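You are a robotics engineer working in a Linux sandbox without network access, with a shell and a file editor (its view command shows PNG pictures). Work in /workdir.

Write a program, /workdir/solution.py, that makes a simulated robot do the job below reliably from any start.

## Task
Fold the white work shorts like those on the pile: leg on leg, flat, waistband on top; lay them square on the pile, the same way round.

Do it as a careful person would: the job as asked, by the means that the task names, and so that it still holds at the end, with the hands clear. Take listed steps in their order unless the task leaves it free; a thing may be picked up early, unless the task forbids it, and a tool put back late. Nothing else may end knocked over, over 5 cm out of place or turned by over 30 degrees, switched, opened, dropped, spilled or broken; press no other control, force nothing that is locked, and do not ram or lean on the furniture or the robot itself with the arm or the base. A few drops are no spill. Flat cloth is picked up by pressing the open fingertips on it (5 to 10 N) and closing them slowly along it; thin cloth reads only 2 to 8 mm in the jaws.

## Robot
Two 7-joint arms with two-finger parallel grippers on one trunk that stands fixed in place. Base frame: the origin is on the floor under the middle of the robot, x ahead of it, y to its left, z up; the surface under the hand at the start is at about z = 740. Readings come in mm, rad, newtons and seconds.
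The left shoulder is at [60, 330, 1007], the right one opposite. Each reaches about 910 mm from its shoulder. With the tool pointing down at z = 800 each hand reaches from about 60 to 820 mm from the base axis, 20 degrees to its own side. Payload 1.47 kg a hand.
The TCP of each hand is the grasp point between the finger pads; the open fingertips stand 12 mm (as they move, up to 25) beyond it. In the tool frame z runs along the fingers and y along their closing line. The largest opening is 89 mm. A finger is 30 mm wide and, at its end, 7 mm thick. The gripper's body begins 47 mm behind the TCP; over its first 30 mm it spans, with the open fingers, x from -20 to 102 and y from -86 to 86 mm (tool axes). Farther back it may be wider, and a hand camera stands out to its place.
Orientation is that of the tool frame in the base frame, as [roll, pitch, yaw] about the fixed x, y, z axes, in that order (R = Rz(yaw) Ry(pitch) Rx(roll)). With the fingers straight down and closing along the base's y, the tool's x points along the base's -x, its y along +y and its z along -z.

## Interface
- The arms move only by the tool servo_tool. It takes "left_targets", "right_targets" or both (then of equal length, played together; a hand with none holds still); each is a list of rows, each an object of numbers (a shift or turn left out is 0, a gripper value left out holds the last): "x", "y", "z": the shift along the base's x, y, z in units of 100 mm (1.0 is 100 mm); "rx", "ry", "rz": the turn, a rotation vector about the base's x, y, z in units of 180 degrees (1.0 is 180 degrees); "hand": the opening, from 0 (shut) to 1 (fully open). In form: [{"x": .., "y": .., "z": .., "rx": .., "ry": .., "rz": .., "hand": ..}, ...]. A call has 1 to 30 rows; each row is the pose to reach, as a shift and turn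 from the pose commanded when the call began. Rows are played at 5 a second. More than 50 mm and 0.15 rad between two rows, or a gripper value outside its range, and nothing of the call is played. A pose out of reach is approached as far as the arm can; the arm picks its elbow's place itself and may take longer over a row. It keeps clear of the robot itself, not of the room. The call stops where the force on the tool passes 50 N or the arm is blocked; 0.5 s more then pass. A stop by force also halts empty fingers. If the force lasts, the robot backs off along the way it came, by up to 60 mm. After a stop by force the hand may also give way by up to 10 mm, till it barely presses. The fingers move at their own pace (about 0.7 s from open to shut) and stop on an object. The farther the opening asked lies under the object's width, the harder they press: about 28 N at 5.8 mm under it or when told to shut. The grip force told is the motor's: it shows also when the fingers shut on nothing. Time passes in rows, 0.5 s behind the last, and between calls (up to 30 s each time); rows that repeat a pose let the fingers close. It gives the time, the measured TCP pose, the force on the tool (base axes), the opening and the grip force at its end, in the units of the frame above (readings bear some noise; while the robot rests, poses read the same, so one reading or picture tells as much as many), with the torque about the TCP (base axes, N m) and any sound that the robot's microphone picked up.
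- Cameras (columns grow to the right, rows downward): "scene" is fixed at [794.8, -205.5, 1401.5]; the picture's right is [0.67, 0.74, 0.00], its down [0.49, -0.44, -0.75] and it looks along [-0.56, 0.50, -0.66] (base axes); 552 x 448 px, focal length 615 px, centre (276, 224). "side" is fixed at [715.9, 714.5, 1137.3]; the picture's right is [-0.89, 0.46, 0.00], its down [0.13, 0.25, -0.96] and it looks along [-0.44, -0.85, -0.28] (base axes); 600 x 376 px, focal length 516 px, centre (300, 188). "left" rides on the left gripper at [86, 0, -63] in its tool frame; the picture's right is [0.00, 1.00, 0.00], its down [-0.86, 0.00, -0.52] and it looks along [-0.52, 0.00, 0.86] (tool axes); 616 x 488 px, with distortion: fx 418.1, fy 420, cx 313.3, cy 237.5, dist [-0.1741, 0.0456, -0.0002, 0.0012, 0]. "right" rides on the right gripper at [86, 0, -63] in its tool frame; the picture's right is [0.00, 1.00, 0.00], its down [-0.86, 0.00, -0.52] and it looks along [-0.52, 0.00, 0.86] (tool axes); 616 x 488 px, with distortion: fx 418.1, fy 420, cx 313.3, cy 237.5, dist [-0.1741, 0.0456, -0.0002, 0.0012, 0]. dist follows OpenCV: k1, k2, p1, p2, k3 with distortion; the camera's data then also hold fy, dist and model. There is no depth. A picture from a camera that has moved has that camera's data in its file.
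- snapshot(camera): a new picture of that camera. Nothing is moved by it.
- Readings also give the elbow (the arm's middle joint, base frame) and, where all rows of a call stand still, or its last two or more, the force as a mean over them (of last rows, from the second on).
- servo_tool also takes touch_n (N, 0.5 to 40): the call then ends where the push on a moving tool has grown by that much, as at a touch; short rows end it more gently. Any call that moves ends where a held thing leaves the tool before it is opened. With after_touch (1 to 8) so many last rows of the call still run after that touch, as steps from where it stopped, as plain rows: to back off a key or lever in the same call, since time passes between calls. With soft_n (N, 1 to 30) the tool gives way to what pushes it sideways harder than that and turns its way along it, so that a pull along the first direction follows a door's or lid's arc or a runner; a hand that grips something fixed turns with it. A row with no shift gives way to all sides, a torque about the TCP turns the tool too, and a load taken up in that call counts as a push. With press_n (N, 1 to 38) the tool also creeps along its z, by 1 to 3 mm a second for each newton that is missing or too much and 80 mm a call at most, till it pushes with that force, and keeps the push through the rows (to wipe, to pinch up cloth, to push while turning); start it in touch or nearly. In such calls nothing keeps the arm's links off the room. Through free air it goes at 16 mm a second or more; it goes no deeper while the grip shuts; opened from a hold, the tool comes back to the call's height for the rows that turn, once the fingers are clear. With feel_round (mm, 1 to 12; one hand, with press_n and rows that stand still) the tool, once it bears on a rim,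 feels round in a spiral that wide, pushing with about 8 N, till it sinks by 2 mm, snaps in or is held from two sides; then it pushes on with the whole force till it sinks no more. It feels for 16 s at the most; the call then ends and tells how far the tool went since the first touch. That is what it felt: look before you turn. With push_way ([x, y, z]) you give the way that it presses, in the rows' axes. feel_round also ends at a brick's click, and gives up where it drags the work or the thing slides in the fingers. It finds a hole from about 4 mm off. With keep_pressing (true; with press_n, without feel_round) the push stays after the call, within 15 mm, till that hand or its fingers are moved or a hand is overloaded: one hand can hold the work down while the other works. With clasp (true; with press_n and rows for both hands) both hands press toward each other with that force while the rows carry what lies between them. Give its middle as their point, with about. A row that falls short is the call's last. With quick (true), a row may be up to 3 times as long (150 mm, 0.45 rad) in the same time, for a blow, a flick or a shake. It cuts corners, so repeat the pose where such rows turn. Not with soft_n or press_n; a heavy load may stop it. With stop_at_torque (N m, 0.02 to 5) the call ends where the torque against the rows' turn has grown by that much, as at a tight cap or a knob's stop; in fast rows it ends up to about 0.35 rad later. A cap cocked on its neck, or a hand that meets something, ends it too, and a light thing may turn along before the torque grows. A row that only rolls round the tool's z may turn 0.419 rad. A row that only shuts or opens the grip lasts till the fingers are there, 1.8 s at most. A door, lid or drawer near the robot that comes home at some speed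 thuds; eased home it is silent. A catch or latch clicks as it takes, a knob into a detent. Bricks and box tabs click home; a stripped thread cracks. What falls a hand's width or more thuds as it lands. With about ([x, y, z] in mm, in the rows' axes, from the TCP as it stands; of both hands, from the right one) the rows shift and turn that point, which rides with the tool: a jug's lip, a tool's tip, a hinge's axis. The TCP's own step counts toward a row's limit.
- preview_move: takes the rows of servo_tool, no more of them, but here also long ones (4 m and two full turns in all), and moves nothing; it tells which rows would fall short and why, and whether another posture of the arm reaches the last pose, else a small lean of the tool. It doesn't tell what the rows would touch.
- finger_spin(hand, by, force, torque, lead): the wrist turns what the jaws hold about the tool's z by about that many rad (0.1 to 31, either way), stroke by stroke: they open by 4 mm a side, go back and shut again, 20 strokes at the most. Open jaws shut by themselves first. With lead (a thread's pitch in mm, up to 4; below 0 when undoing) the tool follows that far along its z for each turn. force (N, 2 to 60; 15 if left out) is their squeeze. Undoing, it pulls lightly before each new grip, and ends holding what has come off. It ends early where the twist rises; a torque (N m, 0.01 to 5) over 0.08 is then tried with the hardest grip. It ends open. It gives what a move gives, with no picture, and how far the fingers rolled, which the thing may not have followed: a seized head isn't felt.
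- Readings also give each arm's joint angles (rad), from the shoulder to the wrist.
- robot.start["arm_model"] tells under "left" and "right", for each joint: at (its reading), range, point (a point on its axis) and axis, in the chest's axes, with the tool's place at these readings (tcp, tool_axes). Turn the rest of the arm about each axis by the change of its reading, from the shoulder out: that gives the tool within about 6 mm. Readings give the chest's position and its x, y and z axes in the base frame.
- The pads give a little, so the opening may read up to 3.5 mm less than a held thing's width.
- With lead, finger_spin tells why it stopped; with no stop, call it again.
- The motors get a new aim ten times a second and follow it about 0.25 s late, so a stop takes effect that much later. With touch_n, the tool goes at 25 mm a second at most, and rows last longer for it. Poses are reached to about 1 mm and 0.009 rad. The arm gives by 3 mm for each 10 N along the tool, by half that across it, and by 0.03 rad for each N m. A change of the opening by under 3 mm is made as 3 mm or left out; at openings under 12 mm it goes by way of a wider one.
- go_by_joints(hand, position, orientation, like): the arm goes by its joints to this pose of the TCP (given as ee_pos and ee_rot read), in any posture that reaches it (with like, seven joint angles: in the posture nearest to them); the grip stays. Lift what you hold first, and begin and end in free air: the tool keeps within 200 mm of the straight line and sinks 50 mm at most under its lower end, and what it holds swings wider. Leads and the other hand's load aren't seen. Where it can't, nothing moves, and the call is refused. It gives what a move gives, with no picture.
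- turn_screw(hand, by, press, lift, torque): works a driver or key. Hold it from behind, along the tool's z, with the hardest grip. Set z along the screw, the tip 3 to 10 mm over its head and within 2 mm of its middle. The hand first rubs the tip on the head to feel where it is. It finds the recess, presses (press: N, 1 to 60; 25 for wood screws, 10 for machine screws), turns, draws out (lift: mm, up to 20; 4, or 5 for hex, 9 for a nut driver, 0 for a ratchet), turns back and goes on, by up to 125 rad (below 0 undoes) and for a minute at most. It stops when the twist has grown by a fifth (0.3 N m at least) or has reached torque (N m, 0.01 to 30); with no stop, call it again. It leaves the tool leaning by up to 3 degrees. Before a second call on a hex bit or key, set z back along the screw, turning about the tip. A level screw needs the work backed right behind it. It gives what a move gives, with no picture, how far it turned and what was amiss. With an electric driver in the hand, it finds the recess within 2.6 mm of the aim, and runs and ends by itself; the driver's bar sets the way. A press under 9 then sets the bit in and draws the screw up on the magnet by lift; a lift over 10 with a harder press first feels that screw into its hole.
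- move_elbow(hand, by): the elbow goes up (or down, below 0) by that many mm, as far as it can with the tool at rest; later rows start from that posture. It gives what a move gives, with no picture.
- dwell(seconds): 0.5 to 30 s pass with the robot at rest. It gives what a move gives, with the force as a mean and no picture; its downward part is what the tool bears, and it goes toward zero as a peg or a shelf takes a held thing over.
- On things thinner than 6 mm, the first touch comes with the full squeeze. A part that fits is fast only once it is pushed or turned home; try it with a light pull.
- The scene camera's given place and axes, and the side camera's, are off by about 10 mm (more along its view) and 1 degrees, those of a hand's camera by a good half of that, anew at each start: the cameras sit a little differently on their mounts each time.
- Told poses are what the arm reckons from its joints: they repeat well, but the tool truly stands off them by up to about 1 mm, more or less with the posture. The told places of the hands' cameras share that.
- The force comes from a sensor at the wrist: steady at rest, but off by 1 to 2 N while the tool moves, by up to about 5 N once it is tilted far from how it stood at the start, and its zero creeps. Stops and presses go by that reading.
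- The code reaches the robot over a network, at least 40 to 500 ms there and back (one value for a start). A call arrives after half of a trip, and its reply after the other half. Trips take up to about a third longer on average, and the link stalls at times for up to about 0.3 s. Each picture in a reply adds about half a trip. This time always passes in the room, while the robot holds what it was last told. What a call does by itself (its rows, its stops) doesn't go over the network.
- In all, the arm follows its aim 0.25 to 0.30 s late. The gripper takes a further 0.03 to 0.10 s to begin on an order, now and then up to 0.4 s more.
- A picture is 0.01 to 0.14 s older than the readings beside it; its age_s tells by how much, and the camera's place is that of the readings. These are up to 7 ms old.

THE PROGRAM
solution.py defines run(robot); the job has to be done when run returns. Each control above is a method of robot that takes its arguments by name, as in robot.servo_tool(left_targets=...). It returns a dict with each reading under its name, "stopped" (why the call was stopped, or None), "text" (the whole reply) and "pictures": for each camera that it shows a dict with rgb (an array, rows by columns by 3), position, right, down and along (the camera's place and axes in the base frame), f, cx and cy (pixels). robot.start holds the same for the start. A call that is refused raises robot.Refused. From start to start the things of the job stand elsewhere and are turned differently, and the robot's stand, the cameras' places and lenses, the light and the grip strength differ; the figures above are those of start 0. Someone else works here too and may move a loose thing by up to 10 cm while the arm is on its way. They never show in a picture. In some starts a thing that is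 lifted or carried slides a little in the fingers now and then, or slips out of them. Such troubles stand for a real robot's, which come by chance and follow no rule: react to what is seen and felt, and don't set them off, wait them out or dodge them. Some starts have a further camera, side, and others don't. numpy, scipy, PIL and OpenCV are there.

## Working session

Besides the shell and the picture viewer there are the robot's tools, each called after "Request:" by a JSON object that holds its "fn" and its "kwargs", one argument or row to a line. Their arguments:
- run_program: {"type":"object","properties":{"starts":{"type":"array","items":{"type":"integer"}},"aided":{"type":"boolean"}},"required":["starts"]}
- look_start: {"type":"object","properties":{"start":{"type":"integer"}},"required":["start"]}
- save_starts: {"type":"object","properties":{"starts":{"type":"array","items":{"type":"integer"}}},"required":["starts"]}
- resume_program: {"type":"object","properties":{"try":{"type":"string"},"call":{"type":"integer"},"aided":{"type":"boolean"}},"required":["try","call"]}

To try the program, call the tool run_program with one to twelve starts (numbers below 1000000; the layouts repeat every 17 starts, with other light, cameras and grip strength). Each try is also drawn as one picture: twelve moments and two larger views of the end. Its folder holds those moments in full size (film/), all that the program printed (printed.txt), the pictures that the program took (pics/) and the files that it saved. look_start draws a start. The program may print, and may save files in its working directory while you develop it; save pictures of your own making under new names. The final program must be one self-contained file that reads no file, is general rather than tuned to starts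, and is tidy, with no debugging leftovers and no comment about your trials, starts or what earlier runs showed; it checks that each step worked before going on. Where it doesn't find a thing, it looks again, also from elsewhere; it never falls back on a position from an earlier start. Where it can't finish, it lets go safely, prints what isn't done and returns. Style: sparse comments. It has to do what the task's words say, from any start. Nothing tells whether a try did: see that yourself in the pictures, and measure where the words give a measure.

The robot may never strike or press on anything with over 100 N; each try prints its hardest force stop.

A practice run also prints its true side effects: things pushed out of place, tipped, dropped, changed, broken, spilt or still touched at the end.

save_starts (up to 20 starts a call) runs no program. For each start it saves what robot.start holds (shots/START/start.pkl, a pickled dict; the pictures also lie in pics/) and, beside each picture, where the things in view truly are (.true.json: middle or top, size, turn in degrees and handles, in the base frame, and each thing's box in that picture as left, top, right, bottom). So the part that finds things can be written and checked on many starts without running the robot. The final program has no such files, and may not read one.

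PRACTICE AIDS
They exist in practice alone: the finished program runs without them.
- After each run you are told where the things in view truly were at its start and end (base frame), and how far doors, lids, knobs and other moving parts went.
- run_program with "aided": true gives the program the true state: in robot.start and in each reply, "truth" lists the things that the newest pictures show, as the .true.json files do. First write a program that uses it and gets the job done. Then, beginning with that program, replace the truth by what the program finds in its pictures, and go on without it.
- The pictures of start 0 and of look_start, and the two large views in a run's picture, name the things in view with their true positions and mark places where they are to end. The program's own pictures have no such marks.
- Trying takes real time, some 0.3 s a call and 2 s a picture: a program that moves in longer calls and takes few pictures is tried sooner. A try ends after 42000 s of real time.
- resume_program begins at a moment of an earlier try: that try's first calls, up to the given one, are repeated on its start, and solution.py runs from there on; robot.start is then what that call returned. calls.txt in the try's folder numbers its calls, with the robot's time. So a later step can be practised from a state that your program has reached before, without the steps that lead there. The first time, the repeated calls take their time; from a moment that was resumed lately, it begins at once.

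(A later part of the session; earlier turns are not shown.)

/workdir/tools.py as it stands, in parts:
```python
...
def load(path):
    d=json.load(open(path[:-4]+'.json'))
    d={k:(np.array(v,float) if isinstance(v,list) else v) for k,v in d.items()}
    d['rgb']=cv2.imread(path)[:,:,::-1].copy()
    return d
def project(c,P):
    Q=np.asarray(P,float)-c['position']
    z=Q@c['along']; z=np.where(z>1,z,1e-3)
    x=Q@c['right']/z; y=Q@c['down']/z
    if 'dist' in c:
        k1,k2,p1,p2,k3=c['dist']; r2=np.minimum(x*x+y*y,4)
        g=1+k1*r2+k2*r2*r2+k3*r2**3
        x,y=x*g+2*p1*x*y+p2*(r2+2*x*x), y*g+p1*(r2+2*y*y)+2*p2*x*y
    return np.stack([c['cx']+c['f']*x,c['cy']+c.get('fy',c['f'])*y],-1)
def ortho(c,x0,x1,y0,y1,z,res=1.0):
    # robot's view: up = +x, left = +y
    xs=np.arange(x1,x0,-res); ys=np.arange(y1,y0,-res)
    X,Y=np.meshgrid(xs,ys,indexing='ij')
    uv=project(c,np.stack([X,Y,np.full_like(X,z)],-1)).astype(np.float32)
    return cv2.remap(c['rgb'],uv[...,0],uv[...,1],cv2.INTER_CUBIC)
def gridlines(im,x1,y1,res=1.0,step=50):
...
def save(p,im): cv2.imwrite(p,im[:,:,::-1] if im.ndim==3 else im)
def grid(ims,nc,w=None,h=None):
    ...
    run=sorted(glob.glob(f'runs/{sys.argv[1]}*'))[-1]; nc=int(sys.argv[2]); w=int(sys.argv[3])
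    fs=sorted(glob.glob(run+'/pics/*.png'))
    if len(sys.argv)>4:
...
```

Request:
{"fn": "run_program", "kwargs": {
  "starts": [0,1,2,3,4,5,7,8,9,10,12,15],
  "aided": true
}}

```text
start 0: the program crashed; ended at 86 s after 39 calls; force stops 0; side effects: none; picture: runs/007_start0/film.png
truly, at the start (base frame, mm): white work shorts middle [481.0, 145.0, 773.0], its own corners (two of the hem, then the upper outer ends) [[438.0, 168.0, 741.0], [410.0, 54.0, 741.0], [511.0, 9.0, 745.0], [578.0, 145.0, 743.0]], the middle of its top edge [480.0, 65.0, 741.0], 19% lying open; folded white work shorts middle [506.0, 550.0, 764.0], turned -86.0 degrees; folded white work shorts middle [499.0, 550.0, 748.0], turned -88.0 degrees; guide rod middle [430.0, -420.0, 772.0], turned -90.0 degrees; press roller middle [370.0, -420.0, 772.0], turned -90.0 degrees; roller rest middle [395.0, -420.0, 758.0], turned -90.0 degrees; ribbed paste roller middle [300.0, -420.0, 772.0], turned -90.0 degrees; roll spindle middle [490.0, -427.0, 772.0], turned -90.0 degrees
truly, at the end (base frame, mm): white work shorts middle [438.0, -66.0, 751.0], its own corners (two of the hem, then the upper outer ends) [[239.0, -143.0, 760.0], [226.0, -130.0, 741.0], [677.0, -128.0, 759.0], [652.0, -110.0, 771.0]], the middle of its top edge [672.0, 24.0, 742.0], 42% lying open; ribbed paste roller middle [300.0, -420.0, 772.0], turned -90.0 degrees; press roller middle [370.0, -420.0, 772.0], turned -90.0 degrees; roller rest middle [395.0, -420.0, 758.0], turned -90.0 degrees; guide rod middle [430.0, -420.0, 772.0], turned -90.0 degrees; roll spindle middle [490.0, -427.0, 772.0], turned -90.0 degrees; paster frame middle [425.0, -670.0, 791.0], turned -90.0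 degrees
Traceback (most recent call last):
  File "solution.py", line 243, in run
    K, S = band[np.argmax(band @ u)], band[np.argmin(band @ u)]
                ~~~~~~~~~^^^^^^^^^^
ValueError: attempt to get argmax of an empty sequence

start 1: the program ran to its end; ended at 146 s after 65 calls; force stops 0; side effects: none; picture: runs/007_start1/film.png
truly, at the start (base frame, mm): white work shorts middle [505.0, 107.0, 773.0], its own corners (two of the hem, then the upper outer ends) [[456.0, 110.0, 741.0], [478.0, -6.0, 741.0], [588.0, -5.0, 745.0], [593.0, 146.0, 743.0]], the middle of its top edge [537.0, 34.0, 741.0], 19% lying open; guide rod middle [430.0, -470.0, 772.0], turned -90.0 degrees; press roller middle [370.0, -470.0, 772.0], turned -90.0 degrees; roller rest middle [395.0, -470.0, 758.0], turned -90.0 degrees; folded white work shorts middle [517.0, 533.0, 764.0], turned -74.0 degrees; ribbed paste roller middle [300.0, -470.0, 772.0], turned -90.0 degrees
truly, at the end (base frame, mm): white work shorts middle [438.0, 520.0, 777.0], its own corners (two of the hem, then the upper outer ends) [[475.0, 350.0, 749.0], [494.0, 355.0, 768.0], [591.0, 482.0, 773.0], [579.0, 489.0, 799.0]], the middle of its top edge [570.0, 667.0, 785.0], 31% lying open; folded white work shorts middle [517.0, 533.0, 764.0], turned -74.0 degrees; press roller middle [370.0, -470.0, 772.0], turned -90.0 degrees; ribbed paste roller middle [300.0, -470.0, 772.0], turned -90.0 degrees; folded white work shorts middle [508.0, 541.0, 748.0], turned -77.0 degrees; guide rod middle [430.0, -470.0, 772.0], turned -90.0 degrees; roller rest middle [395.0, -470.0, 758.0], turned -90.0 degrees; roll spindle middle [490.0, -477.0, 772.0], turned -90.0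 degrees

start 2: the program ran to its end; ended at 118 s after 68 calls; force stops 0; side effects: none; picture: runs/007_start2/film.png
truly, at the start (base frame, mm): white work shorts middle [531.0, 196.0, 773.0], its own corners (two of the hem, then the upper outer ends) [[482.0, 198.0, 741.0], [507.0, 83.0, 741.0], [617.0, 87.0, 745.0], [618.0, 238.0, 743.0]], the middle of its top edge [564.0, 124.0, 741.0], 19% lying open; folded white work shorts middle [509.0, 604.0, 764.0], turned -110.0 degrees; guide rod middle [480.0, -420.0, 772.0], turned -90.0 degrees; press roller middle [420.0, -420.0, 772.0], turned -90.0 degrees; folded white work shorts middle [514.0, 618.0, 748.0], turned -113.0 degrees; roller rest middle [445.0, -420.0, 758.0], turned -90.0 degrees; ribbed paste roller middle [350.0, -420.0, 772.0], turned -90.0 degrees
truly, at the end (base frame, mm): white work shorts middle [482.0, 615.0, 784.0], its own corners (two of the hem, then the upper outer ends) [[432.0, 446.0, 741.0], [389.0, 440.0, 751.0], [646.0, 532.0, 782.0], [601.0, 569.0, 788.0]], the middle of its top edge [659.0, 717.0, 774.0], 33% lying open; folded white work shorts middle [509.0, 604.0, 764.0], turned -110.0 degrees; folded white work shorts middle [514.0, 618.0, 748.0], turned -113.0 degrees

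start 3: the program ran to its end; ended at 158 s after 67 calls; force stops 0; side effects: none; picture: runs/007_start3/film.png
truly, at the start (base frame, mm): white work shorts middle [542.0, -174.0, 773.0], its own corners (two of the hem, then the upper outer ends) [[498.0, -155.0, 741.0], [480.0, -271.0, 741.0], [585.0, -306.0, 745.0], [639.0, -165.0, 743.0]], the middle of its top edge [549.0, -253.0, 741.0], 19% lying open; press roller middle [420.0, -670.0, 772.0], turned -90.0 degrees; ribbed paste roller middle [350.0, -670.0, 772.0], turned -90.0 degrees; guide rod middle [480.0, -670.0, 772.0], turned -90.0 degrees; folded white work shorts middle [575.0, 303.0, 764.0], turned -99.0 degrees; roller rest middle [445.0, -670.0, 758.0], turned -90.0 degrees
truly, at the end (base frame, mm): white work shorts middle [554.0, 329.0, 786.0], its own corners (two of the hem, then the upper outer ends) [[492.0, 196.0, 773.0], [567.0, 156.0, 786.0], [709.0, 246.0, 780.0], [712.0, 297.0, 787.0]], the middle of its top edge [718.0, 434.0, 774.0], 31% lying open; folded white work shorts middle [575.0, 303.0, 764.0], turned -99.0 degrees; folded white work shorts middle [571.0, 311.0, 748.0], turned -102.0 degrees; ribbed paste roller middle [350.0, -670.0, 772.0], turned -90.0 degrees; press roller middle [420.0, -670.0, 772.0], turned -90.0 degrees

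start 4: the program ran to its end; ended at 128 s after 60 calls; force stops 0; side effects: none; picture: runs/007_start4/film.png
truly, at the start (base frame, mm): white work shorts middle [495.0, 57.0, 773.0], its own corners (two of the hem, then the upper outer ends) [[448.0, 65.0, 741.0], [458.0, -52.0, 741.0], [568.0, -62.0, 745.0], [587.0, 88.0, 743.0]], the middle of its top edge [520.0, -19.0, 741.0], 19% lying open; folded white work shorts middle [447.0, 506.0, 764.0], turned -74.0 degrees; folded white work shorts middle [438.0, 514.0, 748.0], turned -76.0 degrees
truly, at the end (base frame, mm): white work shorts middle [397.0, 514.0, 781.0], its own corners (two of the hem, then the upper outer ends) [[477.0, 387.0, 774.0], [479.0, 371.0, 788.0], [565.0, 493.0, 778.0], [545.0, 476.0, 794.0]], the middle of its top edge [530.0, 647.0, 797.0], 30% lying open; folded white work shorts middle [447.0, 506.0, 764.0], turned -74.0 degrees; folded white work shorts middle [438.0, 514.0, 748.0], turned -76.0 degrees; press roller middle [370.0, -520.0, 772.0], turned -90.0 degrees; ribbed paste roller middle [300.0, -520.0, 772.0], turned -90.0 degrees; guide rod middle [430.0, -520.0, 772.0], turned -90.0 degrees; roller rest middle [395.0, -520.0, 758.0], turned -90.0 degrees; roll spindle middle [490.0, -527.0, 772.0], turned -90.0 degrees

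start 5: the program ran to its end; ended at 123 s after 60 calls; force stops 0; side effects: none; picture: runs/007_start5/film.png
truly, at the start (base frame, mm): white work shorts middle [510.0, 4.0, 773.0], its own corners (two of the hem, then the upper outer ends) [[464.0, 20.0, 741.0], [453.0, -97.0, 741.0], [559.0, -126.0, 745.0], [606.0, 17.0, 743.0]], the middle of its top edge [520.0, -75.0, 741.0], 19% lying open; folded white work shorts middle [464.0, 398.0, 764.0], turned -92.0 degrees; folded white work shorts middle [456.0, 399.0, 748.0], turned -94.0 degrees
truly, at the end (base frame, mm): white work shorts middle [456.0, 426.0, 784.0], its own corners (two of the hem, then the upper outer ends) [[461.0, 336.0, 773.0], [503.0, 283.0, 785.0], [624.0, 343.0, 787.0], [591.0, 376.0, 784.0]], the middle of its top edge [635.0, 515.0, 768.0], 33% lying open; folded white work shorts middle [464.0, 398.0, 764.0], turned -92.0 degrees; folded white work shorts middle [456.0, 399.0, 748.0], turned -94.0 degrees; ribbed paste roller middle [350.0, -570.0, 772.0], turned -90.0 degrees; press roller middle [420.0, -570.0, 772.0], turned -90.0 degrees; guide rod middle [480.0, -570.0, 772.0], turned -90.0 degrees; roller rest middle [445.0, -570.0, 758.0], turned -90.0 degrees

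start 7: the program ran to its end; ended at 115 s after 59 calls; force stops 0; side effects: none; picture: runs/007_start7/film.png
truly, at the start (base frame, mm): white work shorts middle [511.0, 100.0, 773.0], its own corners (two of the hem, then the upper outer ends) [[470.0, 126.0, 741.0], [432.0, 15.0, 741.0], [528.0, -38.0, 745.0], [607.0, 91.0, 743.0]], the middle of its top edge [502.0, 20.0, 741.0], 19% lying open; folded white work shorts middle [596.0, 423.0, 764.0], turned -75.0 degrees; folded white work shorts middle [588.0, 430.0, 748.0], turned -77.0 degrees
truly, at the end (base frame, mm): white work shorts middle [554.0, 438.0, 783.0], its own corners (two of the hem, then the upper outer ends) [[614.0, 307.0, 774.0], [625.0, 283.0, 781.0], [722.0, 418.0, 785.0], [707.0, 444.0, 791.0]], the middle of its top edge [669.0, 592.0, 774.0], 29% lying open; folded white work shorts middle [596.0, 423.0, 764.0], turned -75.0 degrees; ribbed paste roller middle [350.0, -470.0, 772.0], turned -90.0 degrees; folded white work shorts middle [588.0, 430.0, 748.0], turned -77.0 degrees; press roller middle [420.0, -470.0, 772.0], turned -90.0 degrees; guide rod middle [480.0, -470.0, 772.0], turned -90.0 degrees; roller rest middle [445.0, -470.0, 758.0], turned -90.0 degrees; roll spindle middle [540.0, -477.0, 772.0], turned -90.0 degrees

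start 8: the program ran to its end; ended at 142 s after 69 calls; force stops 0; side effects: shorts pile was pushed out of place; picture: runs/007_start8/film.png
truly, at the start (base frame, mm): white work shorts middle [477.0, 183.0, 773.0], its own corners (two of the hem, then the upper outer ends) [[437.0, 211.0, 741.0], [396.0, 101.0, 741.0], [490.0, 44.0, 745.0], [573.0, 171.0, 743.0]], the middle of its top edge [466.0, 104.0, 741.0], 19% lying open; folded white work shorts middle [508.0, 662.0, 764.0], turned -70.0 degrees; folded white work shorts middle [496.0, 672.0, 748.0], turned -73.0 degrees; guide rod middle [430.0, -320.0, 772.0], turned -90.0 degrees
truly, at the end (base frame, mm): white work shorts middle [388.0, 515.0, 760.0], its own corners (two of the hem, then the upper outer ends) [[342.0, 409.0, 741.0], [390.0, 375.0, 741.0], [507.0, 399.0, 755.0], [508.0, 448.0, 753.0]], the middle of its top edge [535.0, 560.0, 745.0], 23% lying open; folded white work shorts middle [521.0, 726.0, 764.0], turned -95.0 degrees; folded white work shorts middle [512.0, 714.0, 748.0], turned -92.0 degrees; press roller middle [370.0, -320.0, 772.0], turned -90.0 degrees; paster frame middle [425.0, -570.0, 791.0], turned -90.0 degrees; ribbed paste roller middle [300.0, -320.0, 772.0], turned -90.0 degrees; guide rod middle [430.0, -320.0, 772.0], turned -90.0 degrees; roll spindle middle [490.0, -327.0, 772.0], turned -90.0 degrees; roller rest middle [395.0, -320.0, 758.0], turned -90.0 degrees

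start 9: the program ran to its end; ended at 135 s after 67 calls; force stops 0; side effects: none; picture: runs/007_start9/film.png
truly, at the start (base frame, mm): white work shorts middle [404.0, 52.0, 773.0], its own corners (two of the hem, then the upper outer ends) [[364.0, 80.0, 741.0], [322.0, -30.0, 741.0], [416.0, -87.0, 745.0], [500.0, 39.0, 743.0]], the middle of its top edge [393.0, -27.0, 741.0], 19% lying open; folded white work shorts middle [468.0, 496.0, 764.0], turned -69.0 degrees
truly, at the end (base frame, mm): white work shorts middle [413.0, 475.0, 779.0], its own corners (two of the hem, then the upper outer ends) [[509.0, 386.0, 778.0], [502.0, 340.0, 744.0], [584.0, 450.0, 786.0], [550.0, 467.0, 792.0]], the middle of its top edge [539.0, 625.0, 776.0], 31% lying open; folded white work shorts middle [468.0, 497.0, 764.0], turned -70.0 degrees; folded white work shorts middle [455.0, 506.0, 748.0], turned -72.0 degrees; press roller middle [370.0, -520.0, 772.0], turned -90.0 degrees; ribbed paste roller middle [300.0, -520.0, 772.0], turned -90.0 degrees; guide rod middle [430.0, -520.0, 772.0], turned -90.0 degrees; roller rest middle [395.0, -520.0, 758.0], turned -90.0 degrees; roll spindle middle [490.0, -527.0, 772.0], turned -90.0 degrees

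start 10: the program ran to its end; ended at 133 s after 67 calls; force stops 0; side effects: none; picture: runs/007_start10/film.png
truly, at the start (base frame, mm): white work shorts middle [539.0, 162.0, 773.0], its own corners (two of the hem, then the upper outer ends) [[491.0, 152.0, 741.0], [544.0, 47.0, 741.0], [650.0, 79.0, 745.0], [612.0, 225.0, 743.0]], the middle of its top edge [590.0, 101.0, 741.0], 19% lying open; folded white work shorts middle [517.0, 493.0, 764.0], turned -111.0 degrees; folded white work shorts middle [523.0, 508.0, 748.0], turned -114.0 degrees; ribbed paste roller middle [350.0, -420.0, 772.0], turned -90.0 degrees; press roller middle [420.0, -420.0, 772.0], turned -90.0 degrees; guide rod middle [480.0, -420.0, 772.0], turned -90.0 degrees
truly, at the end (base frame, mm): white work shorts middle [497.0, 529.0, 782.0], its own corners (two of the hem, then the upper outer ends) [[441.0, 412.0, 773.0], [515.0, 360.0, 774.0], [642.0, 434.0, 781.0], [627.0, 465.0, 794.0]], the middle of its top edge [680.0, 618.0, 778.0], 32% lying open; folded white work shorts middle [517.0, 493.0, 764.0], turned -111.0 degrees; ribbed paste roller middle [350.0, -420.0, 772.0], turned -90.0 degrees; folded white work shorts middle [523.0, 508.0, 748.0], turned -114.0 degrees; press roller middle [420.0, -420.0, 772.0], turned -90.0 degrees; guide rod middle [480.0, -420.0, 772.0], turned -90.0 degrees; roller rest middle [445.0, -420.0, 758.0], turned -90.0 degrees; roll spindle middle [540.0, -427.0, 772.0], turned -90.0 degrees

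start 12: the program crashed; ended at 93 s after 39 calls; force stops 0; side effects: none; picture: runs/007_start12/film.png
truly, at the start (base frame, mm): white work shorts middle [488.0, 178.0, 773.0], its own corners (two of the hem, then the upper outer ends) [[443.0, 197.0, 741.0], [427.0, 81.0, 741.0], [532.0, 47.0, 745.0], [585.0, 188.0, 743.0]], the middle of its top edge [495.0, 99.0, 741.0], 19% lying open; folded white work shorts middle [482.0, 509.0, 764.0], turned -87.0 degrees; folded white work shorts middle [474.0, 508.0, 748.0], turned -90.0 degrees; press roller middle [370.0, -420.0, 772.0], turned -90.0 degrees; guide rod middle [430.0, -420.0, 772.0], turned -90.0 degrees
truly, at the end (base frame, mm): white work shorts middle [430.0, -71.0, 748.0], its own corners (two of the hem, then the upper outer ends) [[219.0, -135.0, 764.0], [263.0, -182.0, 741.0], [673.0, -123.0, 751.0], [642.0, -129.0, 764.0]], the middle of its top edge [660.0, 51.0, 751.0], 47% lying open; ribbed paste roller middle [300.0, -420.0, 772.0], turned -90.0 degrees; press roller middle [370.0, -420.0, 772.0], turned -90.0 degrees; roller rest middle [395.0, -420.0, 758.0], turned -90.0 degrees; guide rod middle [430.0, -420.0, 772.0], turned -90.0 degrees; roll spindle middle [490.0, -427.0, 772.0], turned -90.0 degrees; paster frame middle [425.0, -670.0, 791.0], turned -90.0 degrees
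Traceback (most recent call last):
  File "solution.py", line 243, in run
    K, S = band[np.argmax(band @ u)], band[np.argmin(band @ u)]
                ~~~~~~~~~^^^^^^^^^^
ValueError: attempt to get argmax of an empty sequence

start 15: the program ran to its end; ended at 85 s after 35 calls; force stops 0; side effects: none; picture: runs/007_start15/film.png
truly, at the start (base frame, mm): white work shorts middle [540.0, 254.0, 773.0], its own corners (two of the hem, then the upper outer ends) [[492.0, 245.0, 741.0], [541.0, 138.0, 741.0], [648.0, 166.0, 745.0], [616.0, 314.0, 743.0]], the middle of its top edge [588.0, 190.0, 741.0], 19% lying open; folded white work shorts middle [493.0, 601.0, 764.0], turned -90.0 degrees; folded white work shorts middle [484.0, 600.0, 748.0], turned -93.0 degrees
truly, at the end (base frame, mm): white work shorts middle [578.0, -76.0, 759.0], its own corners (two of the hem, then the upper outer ends) [[466.0, -44.0, 782.0], [424.0, -106.0, 758.0], [428.0, -6.0, 741.0], [572.0, 33.0, 751.0]], the middle of its top edge [532.0, -39.0, 756.0], 28% lying open; ribbed paste roller middle [350.0, -320.0, 772.0], turned -90.0 degrees; press roller middle [420.0, -320.0, 772.0], turned -90.0 degrees; paster frame middle [475.0, -570.0, 791.0], turned -90.0 degrees; guide rod middle [480.0, -320.0, 772.0], turned -90.0 degrees; roller rest middle [445.0, -320.0, 758.0], turned -90.0 degrees; roll spindle middle [540.0, -327.0, 772.0], turned -90.0 degrees
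```

```bash
cd /workdir && cat > stage.py <<'E'
import sys, glob, os, re, numpy as np, cv2
from tools import *
def runs_of(n): return sorted(glob.glob(f'runs/{n}_*'),key=lambda s:int(s.split('start')[-1]))
def handpics(run):
    return [f for f in sorted(glob.glob(run+'/pics/*.png')) if ('left' in f or 'right' in f) and not os.path.basename(f).startswith('000')]
def tagged(run):
    fs=[f for f in sorted(glob.glob(run+'/pics/*.png')) if not os.path.basename(f).startswith('000')]; out=[]
    for l in open(run+'/log.txt'):
        m=re.match(r"snap (.*?) ?\((.*?)\)",l)
        if m:
            for c in re.findall(r"'(\w+)'",m.group(2)):
                if fs and c in os.path.basename(fs[0]): out.append((m.group(1),fs.pop(0),l))
    return out
def top(f, z=750, size=700, res=1.6, at=None):
    c=load(f); p=c['position']+c['along']*(z-c['position'][2])/c['along'][2]
    if at is not None: p=p+np.r_[at,0]
    x1,y1=p[0]+size/2,p[1]+size/2
    return gridlines(ortho(c,x1-size,x1,y1-size,y1,z,res),x1,y1,res,100)
def sheet(n,tag,out,size=700,px=440,nc=4,z=750,at=None,raw=False):
    ims=[]
    for r in runs_of(n):
        for t,f,l in tagged(r):
            if t not in tag.split('|'): continue
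            im=load(f)['rgb'] if raw else top(f,z,size,size/px,at)
            cv2.putText(im,r.split('_')[-1]+' '+os.path.basename(f)[:3]+' '+t,(60,50),0,.6,(255,0,255),2); ims.append(im)
    save(out,grid(ims,nc,px,int(px*.8) if raw else px))
E
python3 - <<'E'
from stage import *
sheet('007','laid','pics/a.png',raw=True,px=400,nc=5)
sheet('007','flat','pics/b.png',at=(60,0),px=400,nc=5)
E
grep -E "^(free|gap|offs|rail |refused)" runs/007*/log.txt | sed 's/np.float64//g' | cut -c10-150
```

```text
start0/log.txt:free 0 0.7222222222222222
start1/log.txt:free 0 0.38888888888888884
start1/log.txt:free 1 0.4722222222222222
start1/log.txt:rail [379.45748163  11.51560131] [ 396.49266348 -256.78851289] 268.84436969683725
start1/log.txt:gap 235.35673672287527
start1/log.txt:offs [(150.0), (130.0), (55.0), (0.0), (0.0), (0.0)]
start10/log.txt:free 0 0.0
start10/log.txt:free 1 0.41666666666666663
start10/log.txt:free 2 0.41666666666666663
start10/log.txt:rail [438.71533179  61.92422155] [ 447.94654593 -215.85140386] 277.9289718339698
start10/log.txt:gap 243.5778095931135
start10/log.txt:offs [(0.0), (0.0), (0.0), (0.0), (0.0), (0.0)]
start12/log.txt:free 0 0.6666666666666667
start15/log.txt:free 0 0.75
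start2/log.txt:free 0 0.7777777777777778
start2/log.txt:rail [416.64508746  52.60635499] [ 423.50465755 -208.05730874] 260.7539056102561
start2/log.txt:gap 226.33598754391244
start2/log.txt:offs [(65.0), (60.0), (50.0), (55.0), (65.0), (70.0)]
start3/log.txt:free 0 0.0
start3/log.txt:free 1 0.41666666666666663
start3/log.txt:free 2 0.5
start3/log.txt:rail [ 438.7235666 -114.1654827] [ 442.92358335 -393.04659525] 278.9127373892838
start3/log.txt:gap 247.78922333035075
start3/log.txt:offs [(0.0), (0.0), (0.0), (0.0), (0.0), (0.0)]
start4/log.txt:free 0 0.7777777777777778
start4/log.txt:rail [385.10675555  -0.58623503] [ 393.60080391 -269.3070378 ] 268.8550142773359
start4/log.txt:gap 237.6466418974906
start4/log.txt:offs [(60.0), (45.0), (0.0), (0.0), (0.0), (0.0)]
start5/log.txt:free 0 0.5833333333333333
start5/log.txt:rail [435.76979836 -36.55402307] [ 446.93660825 -270.35910531] 234.07160042312043
start5/log.txt:gap 205.64450250646024
start5/log.txt:offs [(0.0), (0.0), (0.0), (0.0), (0.0), (0.0)]
start7/log.txt:free 0 0.7222222222222222
start7/log.txt:rail [435.37148554   1.32929493] [ 440.11180096 -277.55926252] 278.9288405125808
start7/log.txt:gap 246.64689273923688
start7/log.txt:offs [(110.0), (90.0), (0.0), (0.0), (0.0), (0.0)]
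start8/log.txt:free 0 0.75
start8/log.txt:rail [388.31655182 147.05265523] [ 397.82316744 -102.31318528] 249.54698586420466
start8/log.txt:gap 216.67730392524143
start8/log.txt:offs [(295.0), (280.0), (200.0), (130.0), (85.0), (75.0)]
start9/log.txt:free 0 0.6944444444444444
start9/log.txt:rail [384.49510085  30.88886644] [ 392.52239021 -246.05261647] 277.0577960152019
start9/log.txt:gap 255.08629095454637
start9/log.txt:offs [(75.0), (55.0), (0.0), (0.0), (0.0), (0.0)]
```

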